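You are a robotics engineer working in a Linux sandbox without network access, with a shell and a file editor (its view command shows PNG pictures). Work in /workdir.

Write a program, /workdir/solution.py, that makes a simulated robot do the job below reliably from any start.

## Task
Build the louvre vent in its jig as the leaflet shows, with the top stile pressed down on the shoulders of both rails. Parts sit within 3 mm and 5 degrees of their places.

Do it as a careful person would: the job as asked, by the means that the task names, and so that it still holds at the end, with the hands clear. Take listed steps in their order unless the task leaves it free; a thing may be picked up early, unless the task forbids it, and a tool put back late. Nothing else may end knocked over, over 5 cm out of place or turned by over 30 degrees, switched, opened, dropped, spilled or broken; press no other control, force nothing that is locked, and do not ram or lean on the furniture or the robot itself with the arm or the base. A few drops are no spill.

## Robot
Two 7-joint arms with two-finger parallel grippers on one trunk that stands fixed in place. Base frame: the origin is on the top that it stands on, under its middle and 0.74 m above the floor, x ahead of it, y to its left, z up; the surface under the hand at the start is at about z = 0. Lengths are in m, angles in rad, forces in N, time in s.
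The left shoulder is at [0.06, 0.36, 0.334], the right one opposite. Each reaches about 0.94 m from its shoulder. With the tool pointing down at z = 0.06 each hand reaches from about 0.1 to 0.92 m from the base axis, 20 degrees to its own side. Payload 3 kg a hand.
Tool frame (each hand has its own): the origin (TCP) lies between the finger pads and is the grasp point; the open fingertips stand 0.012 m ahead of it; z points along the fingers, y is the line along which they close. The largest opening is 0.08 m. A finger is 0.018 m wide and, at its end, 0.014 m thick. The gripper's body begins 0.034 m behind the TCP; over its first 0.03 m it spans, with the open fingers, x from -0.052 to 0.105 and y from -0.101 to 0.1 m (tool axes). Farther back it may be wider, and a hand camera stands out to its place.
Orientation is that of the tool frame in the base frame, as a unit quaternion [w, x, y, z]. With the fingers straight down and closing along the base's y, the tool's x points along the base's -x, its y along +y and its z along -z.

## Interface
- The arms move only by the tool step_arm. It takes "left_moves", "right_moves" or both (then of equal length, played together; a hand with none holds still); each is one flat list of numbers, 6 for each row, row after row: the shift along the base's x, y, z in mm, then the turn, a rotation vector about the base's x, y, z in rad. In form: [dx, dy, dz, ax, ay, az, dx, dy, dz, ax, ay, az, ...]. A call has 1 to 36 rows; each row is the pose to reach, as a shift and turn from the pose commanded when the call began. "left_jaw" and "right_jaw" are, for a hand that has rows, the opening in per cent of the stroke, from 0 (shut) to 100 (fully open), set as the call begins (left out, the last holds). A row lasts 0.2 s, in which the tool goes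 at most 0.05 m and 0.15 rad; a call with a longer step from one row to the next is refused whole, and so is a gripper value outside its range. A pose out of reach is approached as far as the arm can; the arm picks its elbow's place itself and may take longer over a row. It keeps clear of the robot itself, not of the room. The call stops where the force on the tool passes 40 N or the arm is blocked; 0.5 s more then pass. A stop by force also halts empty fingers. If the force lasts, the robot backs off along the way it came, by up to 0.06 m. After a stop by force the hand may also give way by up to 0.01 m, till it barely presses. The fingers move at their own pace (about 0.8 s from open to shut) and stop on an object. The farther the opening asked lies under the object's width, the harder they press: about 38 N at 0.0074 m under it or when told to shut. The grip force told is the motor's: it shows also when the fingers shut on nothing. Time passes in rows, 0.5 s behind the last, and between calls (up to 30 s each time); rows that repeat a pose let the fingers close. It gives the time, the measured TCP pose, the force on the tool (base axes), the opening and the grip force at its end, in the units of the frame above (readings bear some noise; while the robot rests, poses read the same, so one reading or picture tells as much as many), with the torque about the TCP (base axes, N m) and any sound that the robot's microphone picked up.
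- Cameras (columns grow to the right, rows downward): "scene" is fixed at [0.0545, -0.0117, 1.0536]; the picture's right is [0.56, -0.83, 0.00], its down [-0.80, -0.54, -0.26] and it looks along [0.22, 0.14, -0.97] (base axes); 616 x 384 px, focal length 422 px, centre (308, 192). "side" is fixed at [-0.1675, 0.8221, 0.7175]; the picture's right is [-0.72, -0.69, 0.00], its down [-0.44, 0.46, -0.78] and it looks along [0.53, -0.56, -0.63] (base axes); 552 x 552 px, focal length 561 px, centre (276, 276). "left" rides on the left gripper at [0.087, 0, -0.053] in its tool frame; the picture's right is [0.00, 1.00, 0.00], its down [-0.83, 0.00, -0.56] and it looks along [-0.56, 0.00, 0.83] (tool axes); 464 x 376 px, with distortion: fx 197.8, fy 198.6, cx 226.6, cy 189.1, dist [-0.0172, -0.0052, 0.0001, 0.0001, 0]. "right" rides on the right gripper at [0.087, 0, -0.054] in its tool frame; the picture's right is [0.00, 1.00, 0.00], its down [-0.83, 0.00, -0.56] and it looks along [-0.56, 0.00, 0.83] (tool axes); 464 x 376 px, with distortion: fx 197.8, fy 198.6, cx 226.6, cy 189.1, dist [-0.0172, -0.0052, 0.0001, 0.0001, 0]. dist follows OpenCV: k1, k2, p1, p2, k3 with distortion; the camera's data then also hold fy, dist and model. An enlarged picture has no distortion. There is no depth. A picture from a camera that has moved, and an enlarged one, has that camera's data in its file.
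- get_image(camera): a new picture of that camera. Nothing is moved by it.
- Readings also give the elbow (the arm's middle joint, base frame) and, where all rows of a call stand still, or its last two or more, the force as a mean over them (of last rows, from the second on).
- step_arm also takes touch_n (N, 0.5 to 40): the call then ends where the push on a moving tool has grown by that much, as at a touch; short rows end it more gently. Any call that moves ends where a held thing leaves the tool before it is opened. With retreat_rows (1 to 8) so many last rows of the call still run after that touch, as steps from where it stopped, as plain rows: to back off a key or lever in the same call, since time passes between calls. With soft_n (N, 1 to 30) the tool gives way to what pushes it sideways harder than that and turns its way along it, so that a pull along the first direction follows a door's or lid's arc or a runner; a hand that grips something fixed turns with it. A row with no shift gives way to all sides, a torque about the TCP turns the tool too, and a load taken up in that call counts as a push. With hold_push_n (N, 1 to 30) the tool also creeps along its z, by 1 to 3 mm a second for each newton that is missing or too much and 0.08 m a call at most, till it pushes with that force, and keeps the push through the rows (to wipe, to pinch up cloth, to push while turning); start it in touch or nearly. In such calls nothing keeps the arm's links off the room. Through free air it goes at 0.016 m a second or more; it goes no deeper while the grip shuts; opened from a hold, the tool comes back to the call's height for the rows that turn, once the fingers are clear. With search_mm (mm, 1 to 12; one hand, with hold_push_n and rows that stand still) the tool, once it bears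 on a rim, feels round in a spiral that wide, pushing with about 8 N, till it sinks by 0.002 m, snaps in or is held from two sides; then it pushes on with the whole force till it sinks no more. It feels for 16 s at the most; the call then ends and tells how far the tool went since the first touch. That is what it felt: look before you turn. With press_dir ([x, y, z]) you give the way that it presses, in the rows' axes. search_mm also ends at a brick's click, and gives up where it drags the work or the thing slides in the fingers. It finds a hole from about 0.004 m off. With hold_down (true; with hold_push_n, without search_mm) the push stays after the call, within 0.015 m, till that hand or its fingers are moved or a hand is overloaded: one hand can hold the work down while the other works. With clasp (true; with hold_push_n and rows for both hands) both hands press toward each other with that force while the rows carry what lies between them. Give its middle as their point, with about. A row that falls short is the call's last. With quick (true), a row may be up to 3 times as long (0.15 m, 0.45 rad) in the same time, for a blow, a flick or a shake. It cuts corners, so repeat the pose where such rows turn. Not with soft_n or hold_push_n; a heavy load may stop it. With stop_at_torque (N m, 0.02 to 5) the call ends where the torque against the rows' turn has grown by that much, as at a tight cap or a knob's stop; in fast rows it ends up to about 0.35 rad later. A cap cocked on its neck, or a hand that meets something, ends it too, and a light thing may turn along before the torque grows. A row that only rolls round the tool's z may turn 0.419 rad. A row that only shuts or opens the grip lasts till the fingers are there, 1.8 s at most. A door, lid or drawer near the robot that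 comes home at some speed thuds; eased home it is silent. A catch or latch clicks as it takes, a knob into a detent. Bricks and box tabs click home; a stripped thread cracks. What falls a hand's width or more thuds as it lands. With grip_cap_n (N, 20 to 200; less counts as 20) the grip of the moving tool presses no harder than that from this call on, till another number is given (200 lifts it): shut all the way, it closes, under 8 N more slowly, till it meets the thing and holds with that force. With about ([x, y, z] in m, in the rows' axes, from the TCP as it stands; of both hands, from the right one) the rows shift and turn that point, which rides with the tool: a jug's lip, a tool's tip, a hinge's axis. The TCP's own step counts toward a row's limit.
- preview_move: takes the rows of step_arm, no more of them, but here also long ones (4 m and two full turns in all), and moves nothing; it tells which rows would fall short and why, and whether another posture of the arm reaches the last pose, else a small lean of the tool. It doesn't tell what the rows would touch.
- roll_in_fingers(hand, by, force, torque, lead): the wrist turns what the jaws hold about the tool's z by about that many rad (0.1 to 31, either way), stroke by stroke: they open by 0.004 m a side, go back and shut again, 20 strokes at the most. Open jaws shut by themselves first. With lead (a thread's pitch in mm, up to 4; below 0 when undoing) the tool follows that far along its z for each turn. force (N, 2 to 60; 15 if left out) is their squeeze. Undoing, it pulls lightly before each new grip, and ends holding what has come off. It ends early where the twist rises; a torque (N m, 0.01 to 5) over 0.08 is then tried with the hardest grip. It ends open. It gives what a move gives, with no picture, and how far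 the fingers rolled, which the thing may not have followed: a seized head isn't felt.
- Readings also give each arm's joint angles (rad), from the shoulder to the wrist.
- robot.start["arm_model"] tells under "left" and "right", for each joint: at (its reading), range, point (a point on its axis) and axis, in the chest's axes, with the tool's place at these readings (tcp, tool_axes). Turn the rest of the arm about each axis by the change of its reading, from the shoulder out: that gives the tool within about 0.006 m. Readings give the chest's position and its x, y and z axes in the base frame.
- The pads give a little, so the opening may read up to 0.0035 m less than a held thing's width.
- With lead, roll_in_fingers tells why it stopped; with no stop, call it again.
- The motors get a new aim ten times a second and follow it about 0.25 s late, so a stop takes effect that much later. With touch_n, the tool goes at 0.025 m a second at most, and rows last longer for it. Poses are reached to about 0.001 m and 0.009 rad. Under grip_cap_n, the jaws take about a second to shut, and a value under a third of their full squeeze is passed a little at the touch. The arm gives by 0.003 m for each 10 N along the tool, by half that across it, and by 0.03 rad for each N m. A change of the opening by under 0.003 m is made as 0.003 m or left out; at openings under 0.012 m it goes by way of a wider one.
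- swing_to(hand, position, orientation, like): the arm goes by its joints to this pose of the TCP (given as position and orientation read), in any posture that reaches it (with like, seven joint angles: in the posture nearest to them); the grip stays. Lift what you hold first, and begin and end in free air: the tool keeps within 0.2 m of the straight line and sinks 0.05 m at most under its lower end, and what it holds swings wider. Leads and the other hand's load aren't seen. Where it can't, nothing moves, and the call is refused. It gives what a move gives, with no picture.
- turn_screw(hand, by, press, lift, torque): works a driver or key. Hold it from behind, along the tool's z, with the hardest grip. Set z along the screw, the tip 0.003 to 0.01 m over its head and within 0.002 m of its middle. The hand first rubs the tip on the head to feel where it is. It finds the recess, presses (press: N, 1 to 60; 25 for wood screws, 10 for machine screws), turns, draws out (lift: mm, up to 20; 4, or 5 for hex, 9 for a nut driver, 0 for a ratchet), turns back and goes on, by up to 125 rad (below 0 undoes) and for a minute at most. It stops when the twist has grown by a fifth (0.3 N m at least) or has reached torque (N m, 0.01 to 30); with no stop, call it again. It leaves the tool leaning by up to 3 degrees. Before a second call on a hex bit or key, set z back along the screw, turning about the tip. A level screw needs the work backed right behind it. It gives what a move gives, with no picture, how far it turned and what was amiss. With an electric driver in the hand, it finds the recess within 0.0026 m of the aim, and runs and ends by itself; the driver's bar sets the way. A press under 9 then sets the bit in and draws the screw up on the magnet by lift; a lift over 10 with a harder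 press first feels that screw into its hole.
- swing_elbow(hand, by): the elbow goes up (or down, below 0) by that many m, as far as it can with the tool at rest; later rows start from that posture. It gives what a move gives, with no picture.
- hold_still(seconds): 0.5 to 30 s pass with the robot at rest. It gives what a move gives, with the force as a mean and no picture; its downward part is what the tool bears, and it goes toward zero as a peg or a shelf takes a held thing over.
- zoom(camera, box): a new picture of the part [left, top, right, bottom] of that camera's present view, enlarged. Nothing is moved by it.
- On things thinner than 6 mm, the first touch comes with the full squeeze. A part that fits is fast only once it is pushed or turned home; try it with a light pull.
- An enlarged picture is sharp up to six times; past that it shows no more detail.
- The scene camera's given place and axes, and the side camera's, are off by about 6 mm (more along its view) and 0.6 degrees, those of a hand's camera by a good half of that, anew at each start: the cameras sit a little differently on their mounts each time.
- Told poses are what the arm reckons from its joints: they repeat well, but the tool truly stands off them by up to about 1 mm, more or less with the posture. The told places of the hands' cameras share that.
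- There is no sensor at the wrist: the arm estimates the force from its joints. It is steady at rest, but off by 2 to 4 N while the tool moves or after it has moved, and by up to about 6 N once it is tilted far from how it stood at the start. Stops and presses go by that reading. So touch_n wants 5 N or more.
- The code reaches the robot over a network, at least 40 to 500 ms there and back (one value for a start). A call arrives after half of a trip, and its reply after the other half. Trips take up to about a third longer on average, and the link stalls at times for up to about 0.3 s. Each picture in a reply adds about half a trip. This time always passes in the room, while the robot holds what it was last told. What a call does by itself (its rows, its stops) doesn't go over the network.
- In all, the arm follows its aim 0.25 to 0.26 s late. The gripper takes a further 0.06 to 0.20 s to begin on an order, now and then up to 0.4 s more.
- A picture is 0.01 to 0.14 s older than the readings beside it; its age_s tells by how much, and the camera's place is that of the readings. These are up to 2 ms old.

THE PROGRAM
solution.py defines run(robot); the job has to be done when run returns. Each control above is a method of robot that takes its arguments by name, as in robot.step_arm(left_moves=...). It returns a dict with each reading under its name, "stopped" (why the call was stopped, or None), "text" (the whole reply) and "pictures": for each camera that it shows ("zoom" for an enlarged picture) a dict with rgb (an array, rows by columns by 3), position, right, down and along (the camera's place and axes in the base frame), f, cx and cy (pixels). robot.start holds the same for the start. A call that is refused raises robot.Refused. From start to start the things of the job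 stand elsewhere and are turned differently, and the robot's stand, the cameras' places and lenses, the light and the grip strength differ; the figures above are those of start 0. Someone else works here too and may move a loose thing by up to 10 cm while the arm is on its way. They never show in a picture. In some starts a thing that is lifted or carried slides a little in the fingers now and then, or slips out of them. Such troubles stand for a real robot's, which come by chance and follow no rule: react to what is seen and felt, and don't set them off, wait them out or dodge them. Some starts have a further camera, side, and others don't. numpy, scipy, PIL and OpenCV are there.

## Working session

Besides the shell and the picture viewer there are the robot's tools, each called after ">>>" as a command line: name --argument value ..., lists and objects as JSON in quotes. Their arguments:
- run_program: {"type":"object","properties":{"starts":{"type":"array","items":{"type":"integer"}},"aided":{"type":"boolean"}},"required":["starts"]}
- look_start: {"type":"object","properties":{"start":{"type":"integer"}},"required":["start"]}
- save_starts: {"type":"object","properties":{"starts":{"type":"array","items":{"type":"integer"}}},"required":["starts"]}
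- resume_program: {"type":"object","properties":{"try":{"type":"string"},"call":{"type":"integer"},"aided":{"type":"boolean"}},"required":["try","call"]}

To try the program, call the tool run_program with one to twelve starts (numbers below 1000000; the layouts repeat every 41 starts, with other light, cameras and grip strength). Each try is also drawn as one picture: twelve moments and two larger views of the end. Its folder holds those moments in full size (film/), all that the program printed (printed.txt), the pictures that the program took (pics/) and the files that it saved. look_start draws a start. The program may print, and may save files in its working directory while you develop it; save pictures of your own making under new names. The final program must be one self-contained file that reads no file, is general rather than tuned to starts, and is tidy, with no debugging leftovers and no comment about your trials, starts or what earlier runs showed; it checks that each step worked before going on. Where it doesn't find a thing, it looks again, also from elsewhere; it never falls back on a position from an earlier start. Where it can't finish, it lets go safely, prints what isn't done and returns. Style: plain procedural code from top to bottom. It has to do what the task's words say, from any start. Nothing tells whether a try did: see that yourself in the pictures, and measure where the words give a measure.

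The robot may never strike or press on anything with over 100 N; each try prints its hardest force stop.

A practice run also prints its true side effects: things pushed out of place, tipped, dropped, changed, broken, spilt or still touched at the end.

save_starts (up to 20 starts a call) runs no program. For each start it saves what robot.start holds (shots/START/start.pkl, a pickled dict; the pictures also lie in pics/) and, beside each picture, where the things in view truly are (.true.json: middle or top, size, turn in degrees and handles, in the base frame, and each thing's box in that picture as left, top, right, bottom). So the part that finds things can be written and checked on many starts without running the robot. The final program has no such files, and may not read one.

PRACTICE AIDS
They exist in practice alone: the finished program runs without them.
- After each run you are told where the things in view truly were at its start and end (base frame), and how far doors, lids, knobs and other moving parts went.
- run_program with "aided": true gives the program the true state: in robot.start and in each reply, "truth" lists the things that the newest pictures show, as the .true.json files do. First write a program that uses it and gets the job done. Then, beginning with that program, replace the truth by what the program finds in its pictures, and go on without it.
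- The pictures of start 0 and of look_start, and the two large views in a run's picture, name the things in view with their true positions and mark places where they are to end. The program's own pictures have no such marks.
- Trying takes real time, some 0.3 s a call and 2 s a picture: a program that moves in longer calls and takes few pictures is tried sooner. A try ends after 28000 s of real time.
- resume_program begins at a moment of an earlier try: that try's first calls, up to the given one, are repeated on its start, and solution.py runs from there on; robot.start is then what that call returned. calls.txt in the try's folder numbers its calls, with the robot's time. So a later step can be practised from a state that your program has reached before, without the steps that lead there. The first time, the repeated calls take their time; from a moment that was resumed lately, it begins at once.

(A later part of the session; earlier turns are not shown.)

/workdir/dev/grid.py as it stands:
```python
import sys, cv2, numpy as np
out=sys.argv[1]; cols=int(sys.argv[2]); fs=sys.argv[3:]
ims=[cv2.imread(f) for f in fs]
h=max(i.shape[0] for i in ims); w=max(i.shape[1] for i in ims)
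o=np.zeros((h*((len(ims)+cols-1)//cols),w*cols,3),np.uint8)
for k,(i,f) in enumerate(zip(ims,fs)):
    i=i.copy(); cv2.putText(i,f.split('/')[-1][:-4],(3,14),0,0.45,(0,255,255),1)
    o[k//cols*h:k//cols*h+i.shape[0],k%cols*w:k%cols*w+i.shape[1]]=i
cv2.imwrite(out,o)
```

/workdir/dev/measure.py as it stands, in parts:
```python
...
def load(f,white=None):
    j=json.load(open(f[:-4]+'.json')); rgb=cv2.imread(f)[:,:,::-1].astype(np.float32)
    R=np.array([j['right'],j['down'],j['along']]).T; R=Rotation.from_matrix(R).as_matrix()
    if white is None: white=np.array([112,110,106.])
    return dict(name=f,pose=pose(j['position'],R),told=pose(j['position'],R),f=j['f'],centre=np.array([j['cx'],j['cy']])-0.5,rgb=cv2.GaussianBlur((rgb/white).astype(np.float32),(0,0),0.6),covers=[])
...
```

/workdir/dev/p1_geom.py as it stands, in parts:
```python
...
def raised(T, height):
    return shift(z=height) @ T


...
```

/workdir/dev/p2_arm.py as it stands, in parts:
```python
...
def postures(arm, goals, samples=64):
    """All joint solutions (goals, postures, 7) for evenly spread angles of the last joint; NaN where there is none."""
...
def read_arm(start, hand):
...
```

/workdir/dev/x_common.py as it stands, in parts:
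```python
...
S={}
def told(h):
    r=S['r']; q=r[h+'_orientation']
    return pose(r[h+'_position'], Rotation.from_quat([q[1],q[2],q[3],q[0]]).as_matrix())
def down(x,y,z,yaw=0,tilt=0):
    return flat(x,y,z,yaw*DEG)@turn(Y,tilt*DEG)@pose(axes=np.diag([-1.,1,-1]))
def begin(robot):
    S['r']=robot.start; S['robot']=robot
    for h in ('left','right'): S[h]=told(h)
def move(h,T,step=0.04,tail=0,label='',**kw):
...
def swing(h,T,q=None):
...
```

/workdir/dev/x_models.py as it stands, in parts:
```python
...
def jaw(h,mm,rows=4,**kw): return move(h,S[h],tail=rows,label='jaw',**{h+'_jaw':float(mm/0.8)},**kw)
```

View /workdir/view/g.png

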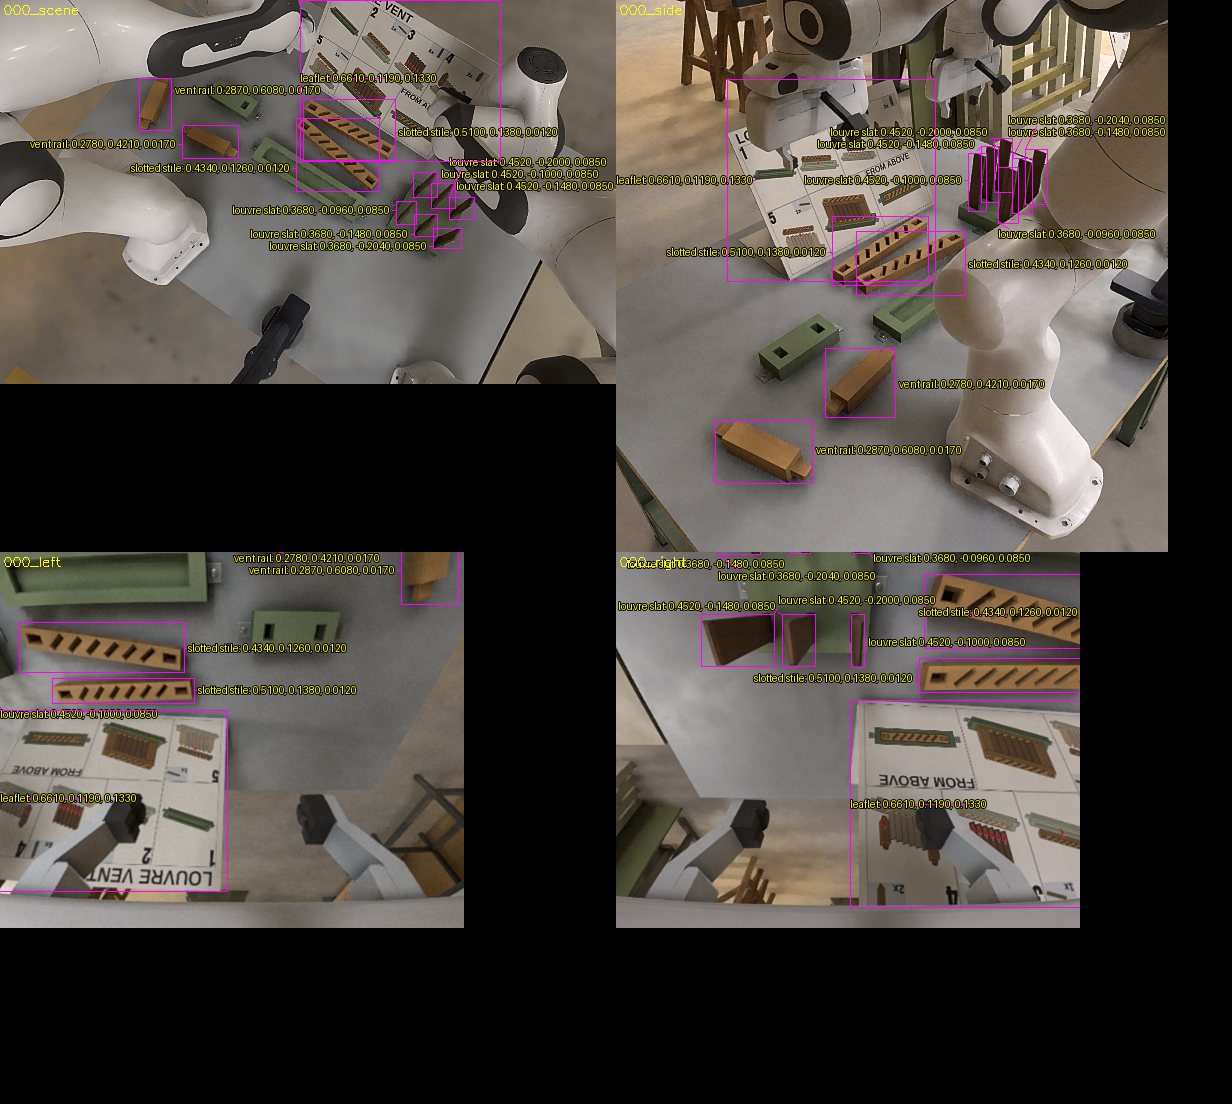

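```bash
cd /workdir; cat > dev/truth.py <<'E'
import pickle, json, glob, numpy as np
def things(s):
    th={}
    for f in glob.glob(f'/workdir/shots/{s}/pics/*.true.json'):
        for t in json.load(open(f))['things']:
            th[(t['name'],tuple(t['centre']))]=t
    return [t for k,t in sorted(th.items())]
if __name__=='__main__':
    for s in range(40):
        T=things(s); st=pickle.load(open(f'/workdir/shots/{s}/start.pkl','rb'))
        f=lambda n:' '.join('(%.0f,%.0f,%.0f|%.0f%s)'%(*(np.array(t['centre'])*1000),t['yaw'],'' if abs(t['tilt'])<1 else ' t%.0f'%t['tilt']) for t in T if n in t['name'])
        print(s,'J',f('jig')[:12],'St',f('stile'),'R',f('vent rail'),'Lf',f('leaflet'),'H',np.round(st['left_position'],2),np.round(st['right_position'],2))
    print(set(t['name'] for s in range(40) for t in things(s)))
E
python3 dev/truth.py; ls runs/009_start0/pics | head -8; cat runs/009_start0/pics/*zoom*.json | head -c 900; python3 -c "
import cv2,glob
for f in sorted(glob.glob('/workdir/runs/009_start0/pics/*.png'))[:12]: print(f,cv2.imread(f).shape)"
```

```text
0 J  St (434,126,12|-99) (510,138,12|-88) R (278,421,17|-173 t90) (287,608,17|-73 t90) Lf (661,119,133|-93) H [0.46 0.33 0.32] [ 0.52 -0.11  0.25]
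1 J  St (464,109,12|-87) (527,34,12|-90) R (220,337,17|-51 t90) (463,303,19|119 t90) Lf (674,70,133|-87) H [0.52 0.23 0.34] [ 0.49 -0.21  0.26]
2 J  St (435,79,12|-95) (520,0,12|-91) R (281,352,17|166 t90) (478,346,17|-20 t90) Lf (662,196,133|-90) H [0.61 0.3  0.26] [ 0.5  -0.26  0.25]
3 J  St (423,-41,12|-94) (501,-54,12|-85) R (228,263,17|-173 t90) (499,277,17|-174 t90) Lf (663,0,133|-93) H [0.64 0.15 0.27] [ 0.5  -0.32  0.32]
4 J  St (366,19,12|-93) (471,59,12|-92) R (434,313,17|-26 t90) (521,211,17|171 t90) Lf (623,-70,133|-92) H [0.65 0.11 0.29] [ 0.45 -0.32  0.29]
5 J  St (413,-23,12|-87) (511,-84,12|-90) R (234,327,17|169 t90) (363,190,19|-102 t90) Lf (652,2,133|-91) H [0.56 0.05 0.28] [ 0.5  -0.48  0.26]
6 J  St (422,153,12|-95) (502,122,12|-94) R (284,374,17|-101 t90) (438,595,17|-87 t90) Lf (655,108,133|-94) H [0.52 0.23 0.29] [ 0.56 -0.13  0.28]
7 J  St (398,53,12|-95) (492,75,12|-79) R (416,287,20|-108 t90) (583,421,17|-158 t90) Lf (673,87,133|-89) H [0.53 0.2  0.28] [ 0.52 -0.25  0.26]
8 J  St (366,172,12|-81) (452,167,12|-93) R (208,363,17|-155 t90) (209,169,17|4 t90) Lf (608,111,133|-86) H [0.55 0.22 0.34] [ 0.59 -0.19  0.26]
9 J  St (443,7,12|-90) (505,-5,12|-89) R (208,216,17|-172 t90) (628,321,17|17 t90) Lf (645,-118,133|-89) H [0.62 0.03 0.31] [ 0.52 -0.46  0.27]
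10 J  St (403,26,12|-88) (491,95,12|-96) R (276,266,17|127 t90) (356,373,21|-81 t94) Lf (643,9,133|-91) H [0.68 0.16 0.33] [ 0.51 -0.37  0.31]
11 J  St (341,24,12|-95) (405,-5,12|-89) R (349,179,18|66 t90) (427,347,17|32 t90) Lf (547,-12,133|-87) H [0.53 0.08 0.34] [ 0.52 -0.47  0.25]
12 J  St (283,9,12|-99) (368,50,12|-87) R (219,424,17|139 t90) (413,329,17|16 t90) Lf (511,-18,133|-91) H [0.56 0.18 0.32] [ 0.53 -0.29  0.32]
13 J  St (418,58,12|-80) (544,92,12|-87) R (234,357,17|115 t90) (520,293,17|-41 t90) Lf (684,100,133|-90) H [0.66 0.17 0.33] [ 0.59 -0.31  0.3 ]
14 J  St (356,81,12|-82) (457,108,12|103) R (393,497,17|-84 t90) (438,325,17|-169 t90) Lf (634,50,133|-90) H [0.65 0.12 0.27] [ 0.6  -0.34  0.26]
15 J  St (272,-1,12|-95) (364,64,12|-88) R (189,256,17|61 t90) (351,493,18|78 t90) Lf (506,119,133|-93) H [ 0.49 -0.    0.34] [ 0.46 -0.36  0.27]
16 J  St (210,88,12|-90) (304,80,12|-105) R (290,272,17|-108 t90) (326,390,17|52 t90) Lf (484,100,133|-90) H [0.56 0.2  0.29] [ 0.59 -0.35  0.33]
17 J  St (407,200,12|-83) (506,212,12|-83) R (169,78,17|142 t90) (280,558,18|85 t90) Lf (678,139,133|-91) H [0.56 0.42 0.27] [ 0.51 -0.13  0.26]
18 J  St (374,-36,12|-98) (495,-15,12|-86) R (208,233,17|9 t90) (490,273,17|-174 t90) Lf (634,0,133|-90) H [0.64 0.01 0.27] [ 0.54 -0.39  0.35]
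19 J  St (368,30,12|-91) (444,47,12|-88) R (232,257,17|168 t90) (403,259,17|139 t90) Lf (613,61,133|-92) H [0.55 0.11 0.33] [ 0.52 -0.33  0.27]
20 J  St (416,21,12|-77) (525,25,12|100) R (282,276,17|22 t90) (452,141,17|25 t90) Lf (684,0,133|-90) H [0.56 0.09 0.27] [ 0.42 -0.35  0.33]
21 J  St (382,-3,12|-83) (477,-60,12|95) R (202,377,17|180 t90) (476,270,17|-135 t90) Lf (634,50,133|-90) H [0.58 0.11 0.34] [ 0.51 -0.3   0.27]
22 J  St (233,91,12|-97) (314,99,12|88) R (212,543,17|106 t90) (285,329,17|-173 t90) Lf (476,123,133|-87) H [0.61 0.31 0.33] [ 0.58 -0.15  0.26]
23 J  St (416,141,12|-86) (531,22,12|-94) R (242,338,17|84 t90) (539,290,17|28 t90) Lf (684,100,133|-90) H [0.6  0.25 0.29] [ 0.57 -0.27  0.25]
24 J  St (378,155,12|-80) (462,82,12|-94) R (437,408,17|-5 t90) (493,307,17|4 t90) Lf (634,100,133|-90) H [0.59 0.22 0.35] [ 0.56 -0.18  0.28]
25 J  St (367,-8,12|-88) (463,-11,12|-92) R (481,421,17|180 t90) (504,228,17|94 t90) Lf (606,-52,133|-90) H [0.56 0.08 0.35] [ 0.52 -0.43  0.26]
26 J  St (366,-24,12|-83) (436,-71,12|-89) R (286,379,17|-7 t90) (449,247,17|144 t90) Lf (628,110,133|-90) H [0.63 0.02 0.33] [ 0.51 -0.45  0.3 ]
27 J  St (256,57,12|-93) (340,47,12|-91) R (29,90,17|-100 t90) (370,275,17|121 t90) Lf (513,-17,133|-91) H [0.68 0.07 0.25] [ 0.48 -0.47  0.25]
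28 J  St (425,49,12|-90) (503,-20,12|-89) R (304,450,17|151 t90) (367,294,18|66 t90) Lf (644,202,133|-89) H [0.54 0.13 0.28] [ 0.63 -0.25  0.35]
29 J  St (430,38,12|-101) (518,33,12|-91) R (290,277,19|114 t90) (296,457,17|29 t90) Lf (659,146,133|-89) H [0.6  0.15 0.27] [ 0.47 -0.29  0.32]
30 J  St (366,34,12|-79) (471,67,12|-90) R (253,413,17|162 t90) (444,337,17|5 t90) Lf (625,71,133|-87) H [0.6  0.13 0.27] [ 0.44 -0.32  0.29]
31 J  St (275,-62,12|-89) (356,-40,12|-88) R (256,427,17|57 t90) (314,311,37|-92 t67) Lf (525,-9,133|-91) H [0.54 0.04 0.35] [ 0.4  -0.36  0.3 ]
32 J  St (423,69,12|-81) (510,127,12|83) R (283,416,17|0 t90) (367,291,17|-104 t90) Lf (668,50,133|-90) H [0.66 0.18 0.3 ] [ 0.58 -0.25  0.32]
33 J  St (415,45,12|-83) (508,139,12|-95) R (349,343,17|15 t90) (602,400,17|-16 t90) Lf (676,36,133|-87) H [0.5  0.25 0.26] [ 0.61 -0.23  0.32]
34 J  St (433,-1,12|89) (490,9,12|-89) R (316,320,17|46 t90) (533,409,17|129 t90) Lf (662,3,133|-91) H [0.56 0.04 0.34] [ 0.47 -0.4   0.29]
35 J  St (419,104,12|-84) (491,90,12|-94) R (208,340,17|-38 t90) (405,282,17|-96 t90) Lf (667,68,133|-91) H [0.6  0.2  0.28] [ 0.53 -0.2   0.27]
36 J  St (429,37,12|-100) (514,-33,12|-87) R (302,422,17|83 t90) (482,318,17|168 t90) Lf (670,68,133|-86) H [0.63 0.1  0.27] [ 0.52 -0.32  0.35]
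37 J  St (430,78,12|-83) (515,39,12|-93) R (266,302,17|154 t90) (516,273,17|-58 t90) Lf (684,100,133|-90) H [0.63 0.17 0.31] [ 0.64 -0.26  0.28]
38 J  St (338,131,12|-87) (407,172,12|-85) R (190,446,18|2 t90) (424,376,17|23 t90) Lf (584,150,133|-90) H [0.46 0.25 0.3 ] [ 0.5  -0.14  0.26]
39 J  St (364,3,12|-84) (438,-42,12|-86) R (307,231,17|-150 t90) (560,259,17|111 t90) Lf (610,-22,133|-94) H [0.56 0.07 0.33] [ 0.5  -0.33  0.31]
{'slotted stile', 'vent rail', 'leaflet', 'louvre slat'}
000_left.json
000_left.png
000_right.json
000_right.png
000_scene.json
000_scene.png
000_side.json
000_side.png
{"position": [0.3353, 0.0635, 0.1149], "right": [-1.0, 0.0023, -0.0036], "down": [-0.0001, 0.828, 0.5607], "along": [0.0043, 0.5607, -0.828], "f": 180.8, "cx": 225.5, "cy": 191.4, "age_s": 0.039}{"position": [0.336, 0.0641, 0.2228], "right": [-1.0, 0.004, -0.0025], "down": [0.0019, 0.8273, 0.5617], "along": [0.0043, 0.5617, -0.8273], "f": 286.6, "cx": 231.9, "cy": 251.0, "age_s": 0.053}{"position": [0.2717, 0.2847, 0.2526], "right": [0.7062, 0.7081, 0.002], "down": [0.5829, -0.5831, 0.5659], "along": [0.4019, -0.3985, -0.8245], "f": 489.8, "cx": 232.0, "cy": 256.1, "age_s": 0.026}{"position": [0.2735, 0.255, 0.2537], "right": [0.7111, 0.703, -0.0043], "down": [0.5829, -0.5861, 0.5628], "along": [0.3931, -0.4028, -0.8266], "f": 489.8, "cx": 232.0, "cy": 256.1, "age_s": 0.024}{"position": [0.2722, 0.2244, 0.2533], "right": [0.7063, 0.7079, -0.0003], "down": [0.5852, -0.5836, 0.563], "along/workdir/runs/009_start0/pics/000_left.png (376, 464, 3)
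/workdir/runs/009_start0/pics/000_right.png (376, 464, 3)
/workdir/runs/009_start0/pics/000_scene.png (384, 616, 3)
/workdir/runs/009_start0/pics/000_side.png (552, 552, 3)
/workdir/runs/009_start0/pics/008_zoom.png (380, 464, 3)
/workdir/runs/009_start0/pics/014_zoom.png (380, 464, 3)
/workdir/runs/009_start0/pics/023_zoom.png (380, 464, 3)
/workdir/runs/009_start0/pics/037_zoom.png (380, 464, 3)
/workdir/runs/009_start0/pics/051_zoom.png (380, 464, 3)
/workdir/runs/009_start0/pics/065_zoom.png (380, 464, 3)
/workdir/runs/009_start0/pics/079_zoom.png (380, 464, 3)
/workdir/runs/009_start0/pics/092_zoom.png (380, 464, 3)
```

```bash
cd /workdir; ls shots/27/pics; python3 - <<'E'
import cv2,glob
ims=[]
for s in (27,17,16,22):
    im=cv2.imread(glob.glob(f'shots/{s}/pics/*scene.png')[0]); ims.append(cv2.resize(im,(800,500)))
import numpy as np
cv2.imwrite('view/g.png',np.vstack([np.hstack(ims[:2]),np.hstack(ims[2:])]))
E
cat > dev/x3.py <<'E'
def run(robot):
    begin(robot)
    arms={h:read_arm(robot.start,h) for h in ('left','right')}
    def best(h,T,q3=0):
        Q=postures(arms[h],T[None])[0]; Q=Q[~np.isnan(Q).any(1)]
        lo,hi=arms[h]['range'].T
        Q=Q[np.minimum(Q-lo,hi-Q).min(1)>0.15]
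        return Q[np.argmin((Q[:,2]-q3)**2+0.3*Q[:,4]**2+0.2*Q[:,0]**2)]
    print(arms['left']['range'], arms['left']['points'])
    def J(h): return np.array(S['r'][h+'_joint angles'])
    for h in arms: move(h,raised(S[h],0.42-S[h][2,3]))
    h='left'; T=down(0.42,0.55,0.42,0,20); swing(h,T,best(h,T))
    robot.zoom(camera=h,box=[0,0,464,376])
    h='right'
    for T,q3 in [(down(0.42,-0.3,0.42,0,20),0),(down(0.42,-0.3,0.42,0,20),0.8),(down(0.42,-0.3,0.42,0,20),-0.8),(down(0.42,0.1,0.42,170,20),0),(down(0.40,-0.35,0.15,-40,0),0),(down(0.40,-0.35,0.15,200,0),0),(down(0.40,-0.36,0.15,200,0),0.6)]:
        q=best(h,T,q3); q0=J(h); swing(h,T,q); print('   max dq',np.abs(q-q0).max())
        q=J(h); move(h,raised(T,-0.05)); move(h,T); print('   drift',np.round(J(h)-q,3))
    q=J(h); T=down(0.36,-0.0,0.33,200,0); move(h,[raised(S[h],0.18),T]); print(q,J(h))
    T=down(0.36,-0.0,0.33,20,0); move(h,[down(0.36,-0.0,0.33,110,0),T]); print(J(h))
    swing(h,down(0.25,0.1,0.42,90,0),None)
    for T in (down(0.2,0.05,0.3,-30,10),down(0.2,0.0,0.3,150,10)):
        swing(h,T,best(h,T)); robot.zoom(camera=h,box=[0,0,464,376])
E
cat dev/p1_geom.py dev/p2_arm.py dev/p3_fit.py dev/x_common.py dev/x_models.py dev/x3.py > solution.py
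```

```text
000_left.json
000_left.png
000_left.true.json
000_right.json
000_right.png
000_right.true.json
000_scene.json
000_scene.png
000_scene.true.json
000_side.json
000_side.png
000_side.true.json
```

View /workdir/view/g.png

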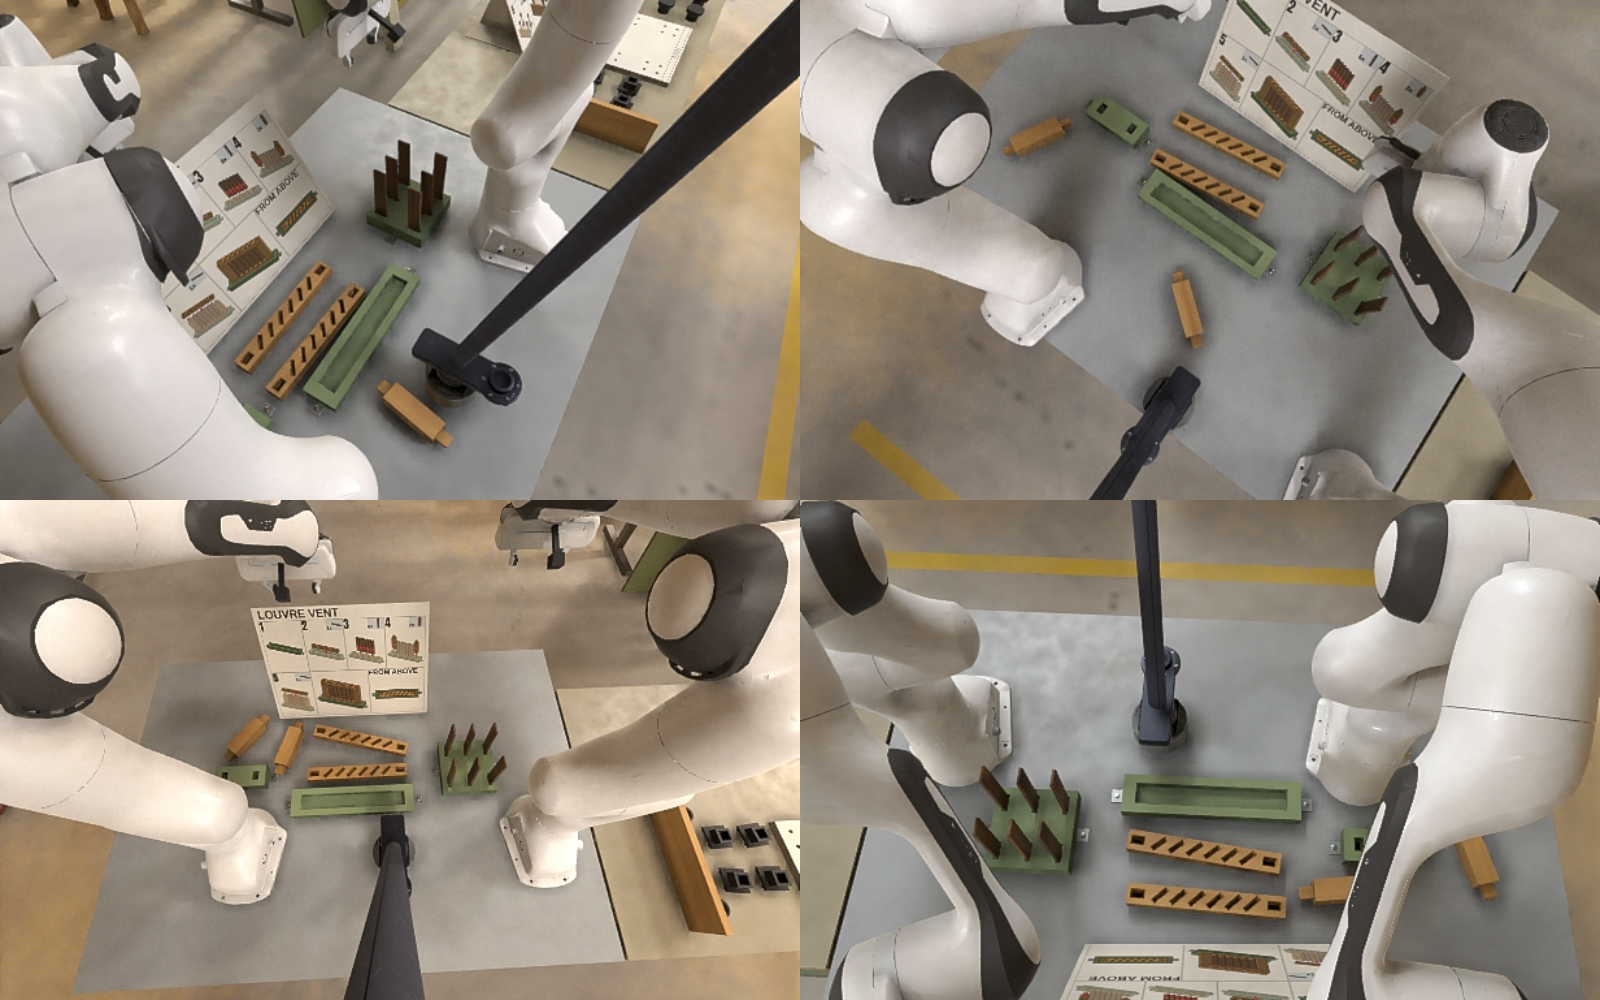

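>>> run_program --starts '[0]' --aided true

```text
start 0: the program ran to its end; ended at 69 s after 32 calls; force stops 0; side effects: none; picture: runs/010_start0/film.png
truly, at the start (base frame, m): slotted stile middle [0.434, 0.126, 0.012], turned -99.0 degrees; slotted stile middle [0.51, 0.138, 0.012], turned -88.0 degrees; vent rail middle [0.287, 0.608, 0.017], turned -73.0 degrees; vent rail middle [0.278, 0.421, 0.017], turned -173.0 degrees; louvre slat middle [0.368, -0.096, 0.085], turned 0.0 degrees; louvre slat middle [0.368, -0.148, 0.085], turned 0.0 degrees; louvre slat middle [0.368, -0.204, 0.085], turned 0.0 degrees; louvre slat middle [0.452, -0.1, 0.085], turned 0.0 degrees; louvre slat middle [0.452, -0.148, 0.085], turned 0.0 degrees; louvre slat middle [0.452, -0.2, 0.085], turned 0.0 degrees; leaflet middle [0.661, 0.119, 0.133], turned -93.0 degrees
truly, at the end (base frame, m): slotted stile middle [0.434, 0.126, 0.012], turned -99.0 degrees; slotted stile middle [0.51, 0.138, 0.012], turned -88.0 degrees; vent rail middle [0.287, 0.608, 0.017], turned -73.0 degrees; vent rail middle [0.278, 0.421, 0.017], turned -173.0 degrees; louvre slat middle [0.368, -0.096, 0.085], turned 0.0 degrees; louvre slat middle [0.368, -0.148, 0.085], turned 0.0 degrees; louvre slat middle [0.368, -0.204, 0.085], turned 0.0 degrees; louvre slat middle [0.452, -0.1, 0.085], turned 0.0 degrees; louvre slat middle [0.452, -0.148, 0.085], turned 0.0 degrees; louvre slat middle [0.452, -0.2, 0.085], turned 0.0 degrees
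0.1, 2.2] 0.0799 0.0 
 right err [ 0.1 -0.1 -0.2 -0.5 -2.   3.7] None 25.0 [0.3, -0.3, 0.7] 0.0799 0.1 
   drift [ 0.016 -0.003 -0.017  0.003  0.005 -0.005 -0.01 ]
swing right [ 0.2 -0.2  0.  -2.6 -1.2 -4.2] None 3.9 [-0.766, -0.365, 0.935, 2.885, 0.572, 0.553, 0.335] [ 0.028  0.012 -0.032  0.003 -0.03  -0.011  0.024] 
   max dq 2.1867666666666663
 right err [-0.4  0.5 -0.3 -3.8  1.4 -2.3] None 30.0 [-0.9, -1.2, 0.6] 0.0799 0.1 
 right err [-0.1  0.1 -0.4 -3.2 -3.1  0.2] None 31.1 [0.1, -0.8, 0.7] 0.0799 0.0 
   drift [ 0.002  0.002 -0.001  0.002 -0.001 -0.003  0.   ]
swing right [ 0.4  0.4  0.1  2.3 -1.6  0.6] None 5.4 [0.871, -0.386, -0.988, 2.88, -0.618, 0.569, -3.035] [-0.012  0.006  0.015  0.001  0.016 -0.006 -0.013] 
   max dq 3.35658
 right err [0.3 0.  0.7 3.9 0.7 0.6] None 37.6 [-0.7, -1.4, 0.6] 0.0799 0.0 
 right err [ 0.1 -0.2 -0.1  0.3 -2.   0.6] None 38.7 [-0.5, -0.4, -1.3] 0.0799 0.0 
   drift [ 0.002 -0.001 -0.005  0.    -0.007  0.     0.005]
swing right [-0.4 -0.4 -0.1 -2.3  1.6  0.6] None 7.5 [-1.265, -1.358, 1.48, 2.784, 1.408, 1.403, 1.887] [-0.001  0.    -0.    -0.    -0.003 -0.001 -0.002] 
   max dq 4.919246666666666
 right err [ 0.   0.4 -0.1 -0.7  3.9  2.6] None 47.4 [0.4, -0.8, 0.5] 0.0799 0.0 
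 right err [-0.6  0.1  0.3 -2.3  1.6  2.6] None 48.5 [-0.8, -0.6, -1.2] 0.0799 0.0 
   drift [ 0.003  0.    -0.002  0.002  0.    -0.002  0.001]
 right err [ 3.050e+01 -2.755e+02 -1.000e-01 -2.300e+00  1.600e+00  2.600e+00] None 51.6 [0.0, -0.6, -0.6] 0.0799 0.1 ["right hand out of reach, approached as far as the arm can: row 8 (row 8: the arm would meet the robot's body; short by 0.024 m and 0.0 rad)"]
[-1.262 -1.358  1.478  2.786  1.408  1.401  1.888] [-1.312 -1.719  0.953  2.552  1.112  2.028  2.004]
 right err [ 3.0800e+01 -2.7810e+02  9.0000e-01  3.0000e+00  5.0000e-01  3.0695e+03] None 52.7 [0.0, -0.8, -0.1] 0.0799 0.1 ['right hand out of reach, approached as far as the arm can: row 2 (row 2: joint 2, 7 at its end (1 is at the shoulder); short by 0.002 m and 0.175 rad)']
[-1.325 -1.721  0.948  2.55   1.112  2.033  2.07 ]
swing right [ 0.1  0.1  0.1  0.   0.  -5.7] None 5.9 [-0.056, 1.414, 2.149, 1.948, -1.176, 2.03, 0.468] None 
swing right [-0.3  0.   0.  -0.4  1.6  4. ] None 4.8 [0.995, -0.321, 0.183, 2.503, 0.286, 0.955, 1.524] [-0.036 -0.002  0.033 -0.002  0.014  0.008 -0.014] 
swing right [ 0.2  0.4 -0.3 -4.6  1.6 -0.9] None 5.1 [0.984, -0.449, 0.272, 2.601, -0.063, 1.014, -1.354] [ 0.003  0.005 -0.006 -0.003 -0.002  0.005  0.001]
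```

```bash
cd /workdir; head -c 3000 runs/010_start0/printed.txt; ls runs/010_start0/pics; python3 dev/grid.py view/g.png 3 runs/010_start0/pics/*zoom.png; cat runs/010_start0/pics/*zoom.json
```

```text
[[-2.86234  2.86234]
 [-1.72788  1.72788]
 [-2.86234  2.86234]
 [ 0.10472  3.03687]
 [-2.86234  2.86234]
 [-0.57596  3.12414]
 [-3.64774  2.07694]] [[ 6.020e-02  3.598e-01  3.341e-01]
 [ 6.020e-02  3.598e-01  3.341e-01]
 [-7.480e-02  3.660e-01  6.198e-01]
 [-5.000e-04  3.609e-01  6.550e-01]
 [ 3.717e-01  3.379e-01  5.317e-01]
 [ 3.717e-01  3.379e-01  5.317e-01]
 [ 4.595e-01  3.326e-01  4.246e-01]]
 left err [-0.7  0.  -0.3  0.  -2.   0. ] None 1.2 [-0.8, -1.5, 0.1] 0.0799 0.1 
 right err [0.  0.3 0.3 0.  0.  0. ] None 3.0 [-0.8, -0.4, -0.5] 0.0799 0.0 
swing left [-0.4  0.4 -0.7  0.7  0.6  3.9] None 1.7 [-0.368, -0.272, -0.04, 2.101, -0.147, 1.634, -0.389] [-0.003 -0.001  0.004  0.001  0.    -0.001  0.002] 
swing right [-0.4  0.2  0.2  0.7 -1.3  3.9] None 1.7 [0.141, -0.38, -0.002, 2.199, 0.045, 1.669, 0.133] [-0.    -0.     0.001  0.001 -0.002 -0.001 -0.002] 
   max dq 0.3885997369712211
 right err [-0.1  0.5 -0.4 -1.3  2.6  4.3] None 7.5 [-2.0, -2.2, -0.4] 0.0799 0.0 
 right err [-0.4  0.5 -0.1 -1.6 -1.3  2.3] None 8.7 [-1.6, -1.8, -0.6] 0.0799 0.1 
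   drift [-0.003  0.     0.004  0.     0.     0.     0.   ]
swing right [-0.4  0.1 -0.5 -1.  -1.3 -5.9] None 2.2 [-0.702, -0.518, 0.686, 2.187, 0.272, 1.723, -0.143] [-0.041 -0.018  0.03   0.     0.014  0.004 -0.015] 
   max dq 0.7990293811859216
 right err [ 0.1 -0.1 -0.4 -2.7 -1.3 -3.6] None 12.0 [-1.1, -2.4, -0.1] 0.0799 0.0 
 right err [-0.1  0.1  0.1 -2.7 -5.3 -3.6] None 13.2 [-1.4, -3.0, -0.8] 0.0799 0.0 
   drift [ 0.002  0.    -0.002  0.002  0.    -0.002  0.   ]
swing right [ 0.4  0.1 -0.3 -3.9  2.6  0.7] None 3.4 [0.878, -0.478, -0.613, 2.192, -0.148, 1.686, 0.374] [-0.056  0.022  0.041 -0.001  0.019 -0.003 -0.024] 
   max dq 1.633711951279061
 right err [ 0.4 -0.4 -0.1 -3.9  4.9  0.7] None 17.7 [-1.2, -1.1, -0.1] 0.0799 0.1 
 right err [-0.1 -0.3  0.  -2.   0.6  0.3] None 18.8 [-1.4, -2.4, -0.7] 0.0799 0.0 
   drift [ 0.    -0.004  0.     0.002 -0.002 -0.002  0.001]
swing right [-0.3  0.2 -0.2 -1.1 -1.9 -4.5] None 4.0 [-0.246, -0.049, 1.223, 1.915, -0.307, 1.119, -1.866] [ 0.063  0.013 -0.057 -0.002 -0.019  0.007  0.016] 
   max dq 2.256566666666667
 right err [-0.3  0.   0.  -2.5 -1.8  3.3] None 23.9 [0.4, 0.1, 2.2] 0.0799 0.0 
 right err [ 0.1 -0.1 -0.2 -0.5 -2.   3.7] None 25.0 [0.3, -0.3, 0.7] 0.0799 0.1 
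   drift [ 0.016 -0.003 -0.017  0.003  0.005 -0.005 -0.01 ]
swing right [ 0.2 -0.2  0.  -2.6 -1.2 -4.2] None 3.9 [-0.766, -0.365, 0.935, 2.885, 0.572, 0.553, 0.335] [ 0.028  0.012 -0.032  0.003 -0.03  -0.011  0.024] 
   max dq 2.1867666666666663
 right err [-0.4  0.5 -0.3 -3.8  1.4 -2.3] None 30.0 [-0.9, -1.2, 0.6] 0.0799 0.1 
 right err [-0.1  0.1 -0.4 -3.2 -3.1  0.2] None 31.1 [0.1, -0.8, 0.7] 0.0799 0.0 
   drift [ 0.002  0.002 -0.001  0.002 -0.001 -0.003  0.   ]
swing right [ 0.4  0.4  0.1  2.3 -1.6  0.6] None 5.4 [0.871, -0.386, -0.988, 2.88, -0.618, 0.569, -3.035] [-0.012  0.006  0.015  0.001  0.016 -0.006 -0.013] 
   max dq 3.35658
 right err [0.3 0.  0.7 3.9 0.7 0.6] None 37.6000_left.json
000_left.png
000_right.json
000_right.png
000_scene.json
000_scene.png
000_side.json
000_side.png
004_zoom.json
004_zoom.png
039_zoom.json
039_zoom.png
042_zoom.json
042_zoom.png
{"position": [0.3567, 0.5486, 0.4987], "right": [-0.0012, 1.0, 0.002], "down": [0.9691, 0.0007, 0.2467], "along": [0.2467, 0.0023, -0.9691], "f": 180.8, "cx": 225.5, "cy": 191.4, "age_s": 0.025}{"position": [0.1329, 0.0868, 0.3686], "right": [0.4974, 0.8676, -0.0012], "down": [0.7918, -0.4534, 0.4093], "along": [0.3545, -0.2045, -0.9124], "f": 180.8, "cx": 225.5, "cy": 191.4, "age_s": 0.024}{"position": [0.2673, -0.0365, 0.3682], "right": [-0.5021, -0.8647, 0.0041], "down": [-0.788, 0.4595, 0.41], "along": [-0.3564, 0.2026, -0.9121], "f": 180.8, "cx": 225.5, "cy": 191.4, "age_s": 0.034}
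```

View /workdir/view/g.png

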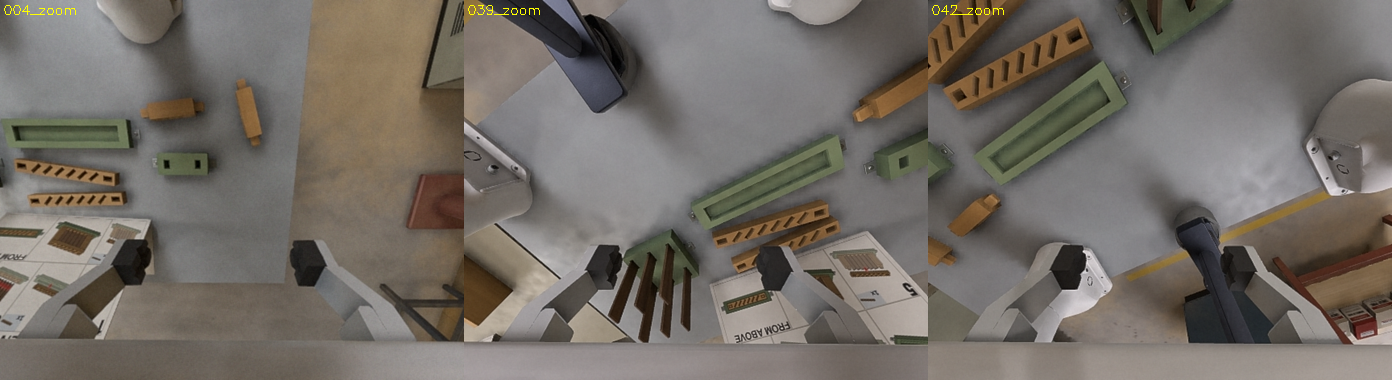

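```bash
cd /workdir; cat > dev/x4.py <<'E'
def truth(robot,name,h='right'):
    r=robot.get_image(camera=h)
    t=r['truth']; t=t['things'] if isinstance(t,dict) else t
    out=[x for x in t if name in x['name']]
    print('   ',[(x['centre'],x['yaw'],x['tilt']) for x in out]); return out
def drag(robot,h,x,y,z,yaw,dx,dy,dyaw,n,name):
    move(h,[down(x,y,z+0.06,yaw),down(x,y,z+0.02,yaw)],label=None,**{h+'_jaw':0})
    move(h,down(x,y,z+0.008,yaw),step=0.003,touch_n=5,label='touch')
    z=told(h)[2,3]; print(z)
    move(h,down(x+dx,y+dy,z,yaw+dyaw),step=0.008,hold_push_n=n,label='drag')
    move(h,raised(S[h],0.12),label=None); truth(robot,name,h)
def run(robot):
    begin(robot); h='right'
    move('left',down(0.35,0.6,0.36,20),label=None)
    move(h,[down(0.42,-0.1,0.3,0),down(0.42,0.126,0.3,0)],label=None); truth(robot,'stile')
    drag(robot,h,0.434,0.126,0.024,0,0.0,-0.04,0,6,'stile')
    drag(robot,h,0.510,0.138-0.075,0.024,0,-0.02,0,0,6,'stile')
    drag(robot,'left',0.287,0.608,0.034,20,0.06,0,0,6,'rail')
    move('left',down(0.35,0.6,0.36,20),label=None)
    x,y=0.368,-0.096
    move(h,[raised(S[h],0.15),down(x,y,0.3,0),down(x,y,0.19,0)],right_jaw=25,label=None)
    move(h,down(x,y,0.153,0),step=0.02,label=None); jaw(h,0)
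    move(h,[raised(S[h],0.05),down(0.30,-0.05,0.2,0),down(0.30,-0.05,0.135,0,-30)]); jaw(h,40)
    move(h,down(0.30,-0.05,0.3,0,25)); s=[t for t in truth(robot,'slat') if t['centre'][2]<0.04]
    if s:
        x,y,_=s[0]['centre']; print(s[0])
        drag(robot,h,x,y,0.006,30,0.0,0.05,0,6,'slat')
        s=[t for t in truth(robot,'slat') if t['centre'][2]<0.04]; x,y,_=s[0]['centre']
        drag(robot,h,x,y,0.006,30,0.0,-0.05,20,10,'slat')
E
cat dev/p1_geom.py dev/p2_arm.py dev/p3_fit.py dev/x_common.py dev/x_models.py dev/x4.py > solution.py
```

```text
(no output)
```

>>> run_program --starts '[0]' --aided true

```text
start 0: the program ran to its end; ended at 56 s after 37 calls; force stops 2, the hardest at 231 N; side effects: none; picture: runs/011_start0/film.png
truly, at the start (base frame, m): slotted stile middle [0.434, 0.126, 0.012], turned -99.0 degrees; slotted stile middle [0.51, 0.138, 0.012], turned -88.0 degrees; vent rail middle [0.287, 0.608, 0.017], turned -73.0 degrees; vent rail middle [0.278, 0.421, 0.017], turned -173.0 degrees; louvre slat middle [0.368, -0.096, 0.085], turned 0.0 degrees; louvre slat middle [0.368, -0.148, 0.085], turned 0.0 degrees; louvre slat middle [0.368, -0.204, 0.085], turned 0.0 degrees; louvre slat middle [0.452, -0.1, 0.085], turned 0.0 degrees; louvre slat middle [0.452, -0.148, 0.085], turned 0.0 degrees; louvre slat middle [0.452, -0.2, 0.085], turned 0.0 degrees; leaflet middle [0.661, 0.119, 0.133], turned -93.0 degrees
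truly, at the end (base frame, m): slotted stile middle [0.434, 0.089, 0.012], turned -99.0 degrees; slotted stile middle [0.504, 0.138, 0.012], turned -93.0 degrees; vent rail middle [0.345, 0.609, 0.017], turned -73.0 degrees; vent rail middle [0.278, 0.421, 0.017], turned -173.0 degrees; louvre slat middle [0.28, -0.054, 0.003], turned 95.0 degrees; louvre slat middle [0.368, -0.148, 0.085], turned 0.0 degrees; louvre slat middle [0.368, -0.204, 0.085], turned 0.0 degrees; louvre slat middle [0.452, -0.1, 0.085], turned 0.0 degrees; louvre slat middle [0.452, -0.148, 0.085], turned 0.0 degrees; louvre slat middle [0.452, -0.2, 0.085], turned 0.0 degrees; leaflet middle [0.661, 0.119, 0.133], turned -93.0 degrees
.8] 0.04 0.0 
    [([0.284, -0.05, 0.014], -180.0, 90), ([0.368, -0.148, 0.085], 0.0, 1), ([0.368, -0.204, 0.085], 0.0, 1), ([0.452, -0.1, 0.085], 0.0, 1), ([0.452, -0.148, 0.085], 0.0, 1), ([0.452, -0.2, 0.085], 0.0, 1)]
{'name': 'louvre slat', 'centre': [0.284, -0.05, 0.014], 'size': [0.028, 0.006, 0.158], 'yaw': -180.0, 'tilt': 90, 'foot_top_z': [0.0, 0.028]}
touch right err [-0.4  0.5 26.6 -4.   7.2 -1.6] stopped in row 2 (right hand): the force on the tool changed by as much as was asked; the commanded pose now lies on the row's line, as far along as the tool got 45.7 [-1.0, -1.3, 1.2] 0.0 0.0 ['stops so far: 1, the hardest at 231 N', "stopped in row 2 (right hand): the force on the tool changed by as much as was asked; the commanded pose now lies on the row's line, as far along as the tool got"]
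0.0406
drag right err [-1.4 -0.2 -7.7 -3.   3.3 -3.6] None 47.8 [0.2, -1.3, 0.7] 0.0 0.0 ['stops so far: 1, the hardest at 231 N']
    [([0.281, -0.036, 0.005], 88.0, 90), ([0.368, -0.148, 0.085], 0.0, 1), ([0.368, -0.204, 0.085], 0.0, 1), ([0.452, -0.1, 0.085], 0.0, 1), ([0.452, -0.148, 0.085], 0.0, 1), ([0.452, -0.2, 0.085], 0.0, 1)]
    [([0.281, -0.036, 0.005], 88.0, 90), ([0.368, -0.148, 0.085], 0.0, 1), ([0.368, -0.204, 0.085], 0.0, 1), ([0.452, -0.1, 0.085], 0.0, 1), ([0.452, -0.148, 0.085], 0.0, 1), ([0.452, -0.2, 0.085], 0.0, 1)]
touch right err [ 0.6  0.5  7.1  1.6 -5.8  4.7] stopped in row 4 (right hand): the force on the tool changed by as much as was asked; the commanded pose now lies on the row's line, as far along as the tool got 52.8 [-0.3, -1.4, 1.1] 0.0 0.0 ['stops so far: 1, the hardest at 231 N', "stopped in row 4 (right hand): the force on the tool changed by as much as was asked; the commanded pose now lies on the row's line, as far along as the tool got"]
0.0211
drag right err [ 6.000e-01  1.910e+01 -2.700e+00  4.500e+00 -1.000e-01 -1.235e+02] stopped in row 6 (right hand): the force on the tool passed its limit at 51 N (the readings are from after the stop); the commanded pose is now the measured one 54.7 [0.7, -1.5, -0.3] 0.0 0.1 ['stops so far: 2, the hardest at 231 N', 'stopped in row 6 (right hand): the force on the tool passed its limit at 51 N (the readings are from after the stop); the commanded pose is now the measured one']
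    [([0.28, -0.054, 0.003], 95.0, 90), ([0.368, -0.148, 0.085], 0.0, 1), ([0.368, -0.204, 0.085], 0.0, 1), ([0.452, -0.1, 0.085], 0.0, 1), ([0.452, -0.148, 0.085], 0.0, 1), ([0.452, -0.2, 0.085], 0.0, 1)]
```

```bash
cd /workdir; cut -c1-330 runs/011_start0/printed.txt
```

```text
    [([0.434, 0.126, 0.012], -99.0, 0), ([0.51, 0.138, 0.012], -88.0, 0)]
touch right err [-0.5  0.8  4.4 -2.   2.   0. ] stopped in row 4 (right hand): the force on the tool changed by as much as was asked; the commanded pose now lies on the row's line, as far along as the tool got 8.8 [-0.5, -0.9, 1.2] 0.0 29.9 ["stopped in row 4 (right hand): the force on the tool changed by as much as was asked; t
0.0364
drag right err [ 1.   1.3  0.   4.  -2.   0. ] None 10.7 [-1.5, 2.4, 5.6] 0.0 29.6 
    [([0.434, 0.089, 0.012], -99.0, 0), ([0.51, 0.138, 0.012], -88.0, 0)]
touch right err [-0.7 -1.5  4.4  2.   0.   0. ] stopped in row 3 (right hand): the force on the tool changed by as much as was asked; the commanded pose now lies on the row's line, as far along as the tool got 15.4 [-0.1, -1.5, 1.8] 0.0 29.0 ["stopped in row 3 (right hand): the force on the tool changed by as much as was asked; 
0.0364
drag right err [ 1.3  0.2  0.4 -2.   0.  -2. ] None 16.7 [2.7, -2.3, 5.9] 0.0 29.1 
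    [([0.434, 0.089, 0.012], -99.0, 0), ([0.504, 0.138, 0.012], -93.0, 0)]
touch left err [ 0.1 -0.8  4.1  0.9  6.3 -1.3] stopped in row 5 (left hand): the force on the tool changed by as much as was asked; the commanded pose now lies on the row's line, as far along as the tool got 22.5 [0.5, 0.6, 1.1] 0.0 28.7 ["stopped in row 5 (left hand): the force on the tool changed by as much as was asked; the c
0.0461
drag left err [-0.5  0.4 -0.1  4.3 -1.3  0.6] None 24.8 [-1.4, 1.8, 4.4] 0.0 29.1 
    [([0.345, 0.609, 0.017], -73.0, 90), ([0.278, 0.421, 0.017], -173.0, 90)]
jaw right err [-1.2 -0.2 -3.1 -6.   4.   0. ] None 34.5 [-0.1, -1.8, 1.9] 0.0059 37.6 
 right err [-0.7 -0.4 -2.4  2.4  6.  -1.4] None 37.3 [0.0, 0.6, 2.0] 0.0059 37.6 
jaw right err [-0.9 -0.3 -2.4  2.4  6.  -1.4] None 39.4 [-0.3, 0.6, 2.0] 0.04 0.1 
 right err [-1.7 -1.  -3.2  2.4  5.1  1.5] None 41.9 [-1.4, -2.0, -0.8] 0.04 0.0 
    [([0.284, -0.05, 0.014], -180.0, 90), ([0.368, -0.148, 0.085], 0.0, 1), ([0.368, -0.204, 0.085], 0.0, 1), ([0.452, -0.1, 0.085], 0.0, 1), ([0.452, -0.148, 0.085], 0.0, 1), ([0.452, -0.2, 0.085], 0.0, 1)]
{'name': 'louvre slat', 'centre': [0.284, -0.05, 0.014], 'size': [0.028, 0.006, 0.158], 'yaw': -180.0, 'tilt': 90, 'foot_top_z': [0.0, 0.028]}
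touch right err [-0.4  0.5 26.6 -4.   7.2 -1.6] stopped in row 2 (right hand): the force on the tool changed by as much as was asked; the commanded pose now lies on the row's line, as far along as the tool got 45.7 [-1.0, -1.3, 1.2] 0.0 0.0 ['stops so far: 1, the hardest at 231 N', "stopped in row 2 (right hand): the force on th
0.0406
drag right err [-1.4 -0.2 -7.7 -3.   3.3 -3.6] None 47.8 [0.2, -1.3, 0.7] 0.0 0.0 ['stops so far: 1, the hardest at 231 N']
    [([0.281, -0.036, 0.005], 88.0, 90), ([0.368, -0.148, 0.085], 0.0, 1), ([0.368, -0.204, 0.085], 0.0, 1), ([0.452, -0.1, 0.085], 0.0, 1), ([0.452, -0.148, 0.085], 0.0, 1), ([0.452, -0.2, 0.085], 0.0, 1)]
    [([0.281, -0.036, 0.005], 88.0, 90), ([0.368, -0.148, 0.085], 0.0, 1), ([0.368, -0.204, 0.085], 0.0, 1), ([0.452, -0.1, 0.085], 0.0, 1), ([0.452, -0.148, 0.085], 0.0, 1), ([0.452, -0.2, 0.085], 0.0, 1)]
touch right err [ 0.6  0.5  7.1  1.6 -5.8  4.7] stopped in row 4 (right hand): the force on the tool changed by as much as was asked; the commanded pose now lies on the row's line, as far along as the tool got 52.8 [-0.3, -1.4, 1.1] 0.0 0.0 ['stops so far: 1, the hardest at 231 N', "stopped in row 4 (right hand): the force on th
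0.0211
drag right err [ 6.000e-01  1.910e+01 -2.700e+00  4.500e+00 -1.000e-01 -1.235e+02] stopped in row 6 (right hand): the force on the tool passed its limit at 51 N (the readings are from after the stop); the commanded pose is now the measured one 54.7 [0.7, -1.5, -0.3] 0.0 0.1 ['stops so far: 2, the hardest at 231 N', 'stopped in r
    [([0.28, -0.054, 0.003], 95.0, 90), ([0.368, -0.148, 0.085], 0.0, 1), ([0.368, -0.204, 0.085], 0.0, 1), ([0.452, -0.1, 0.085], 0.0, 1), ([0.452, -0.148, 0.085], 0.0, 1), ([0.452, -0.2, 0.085], 0.0, 1)]
```

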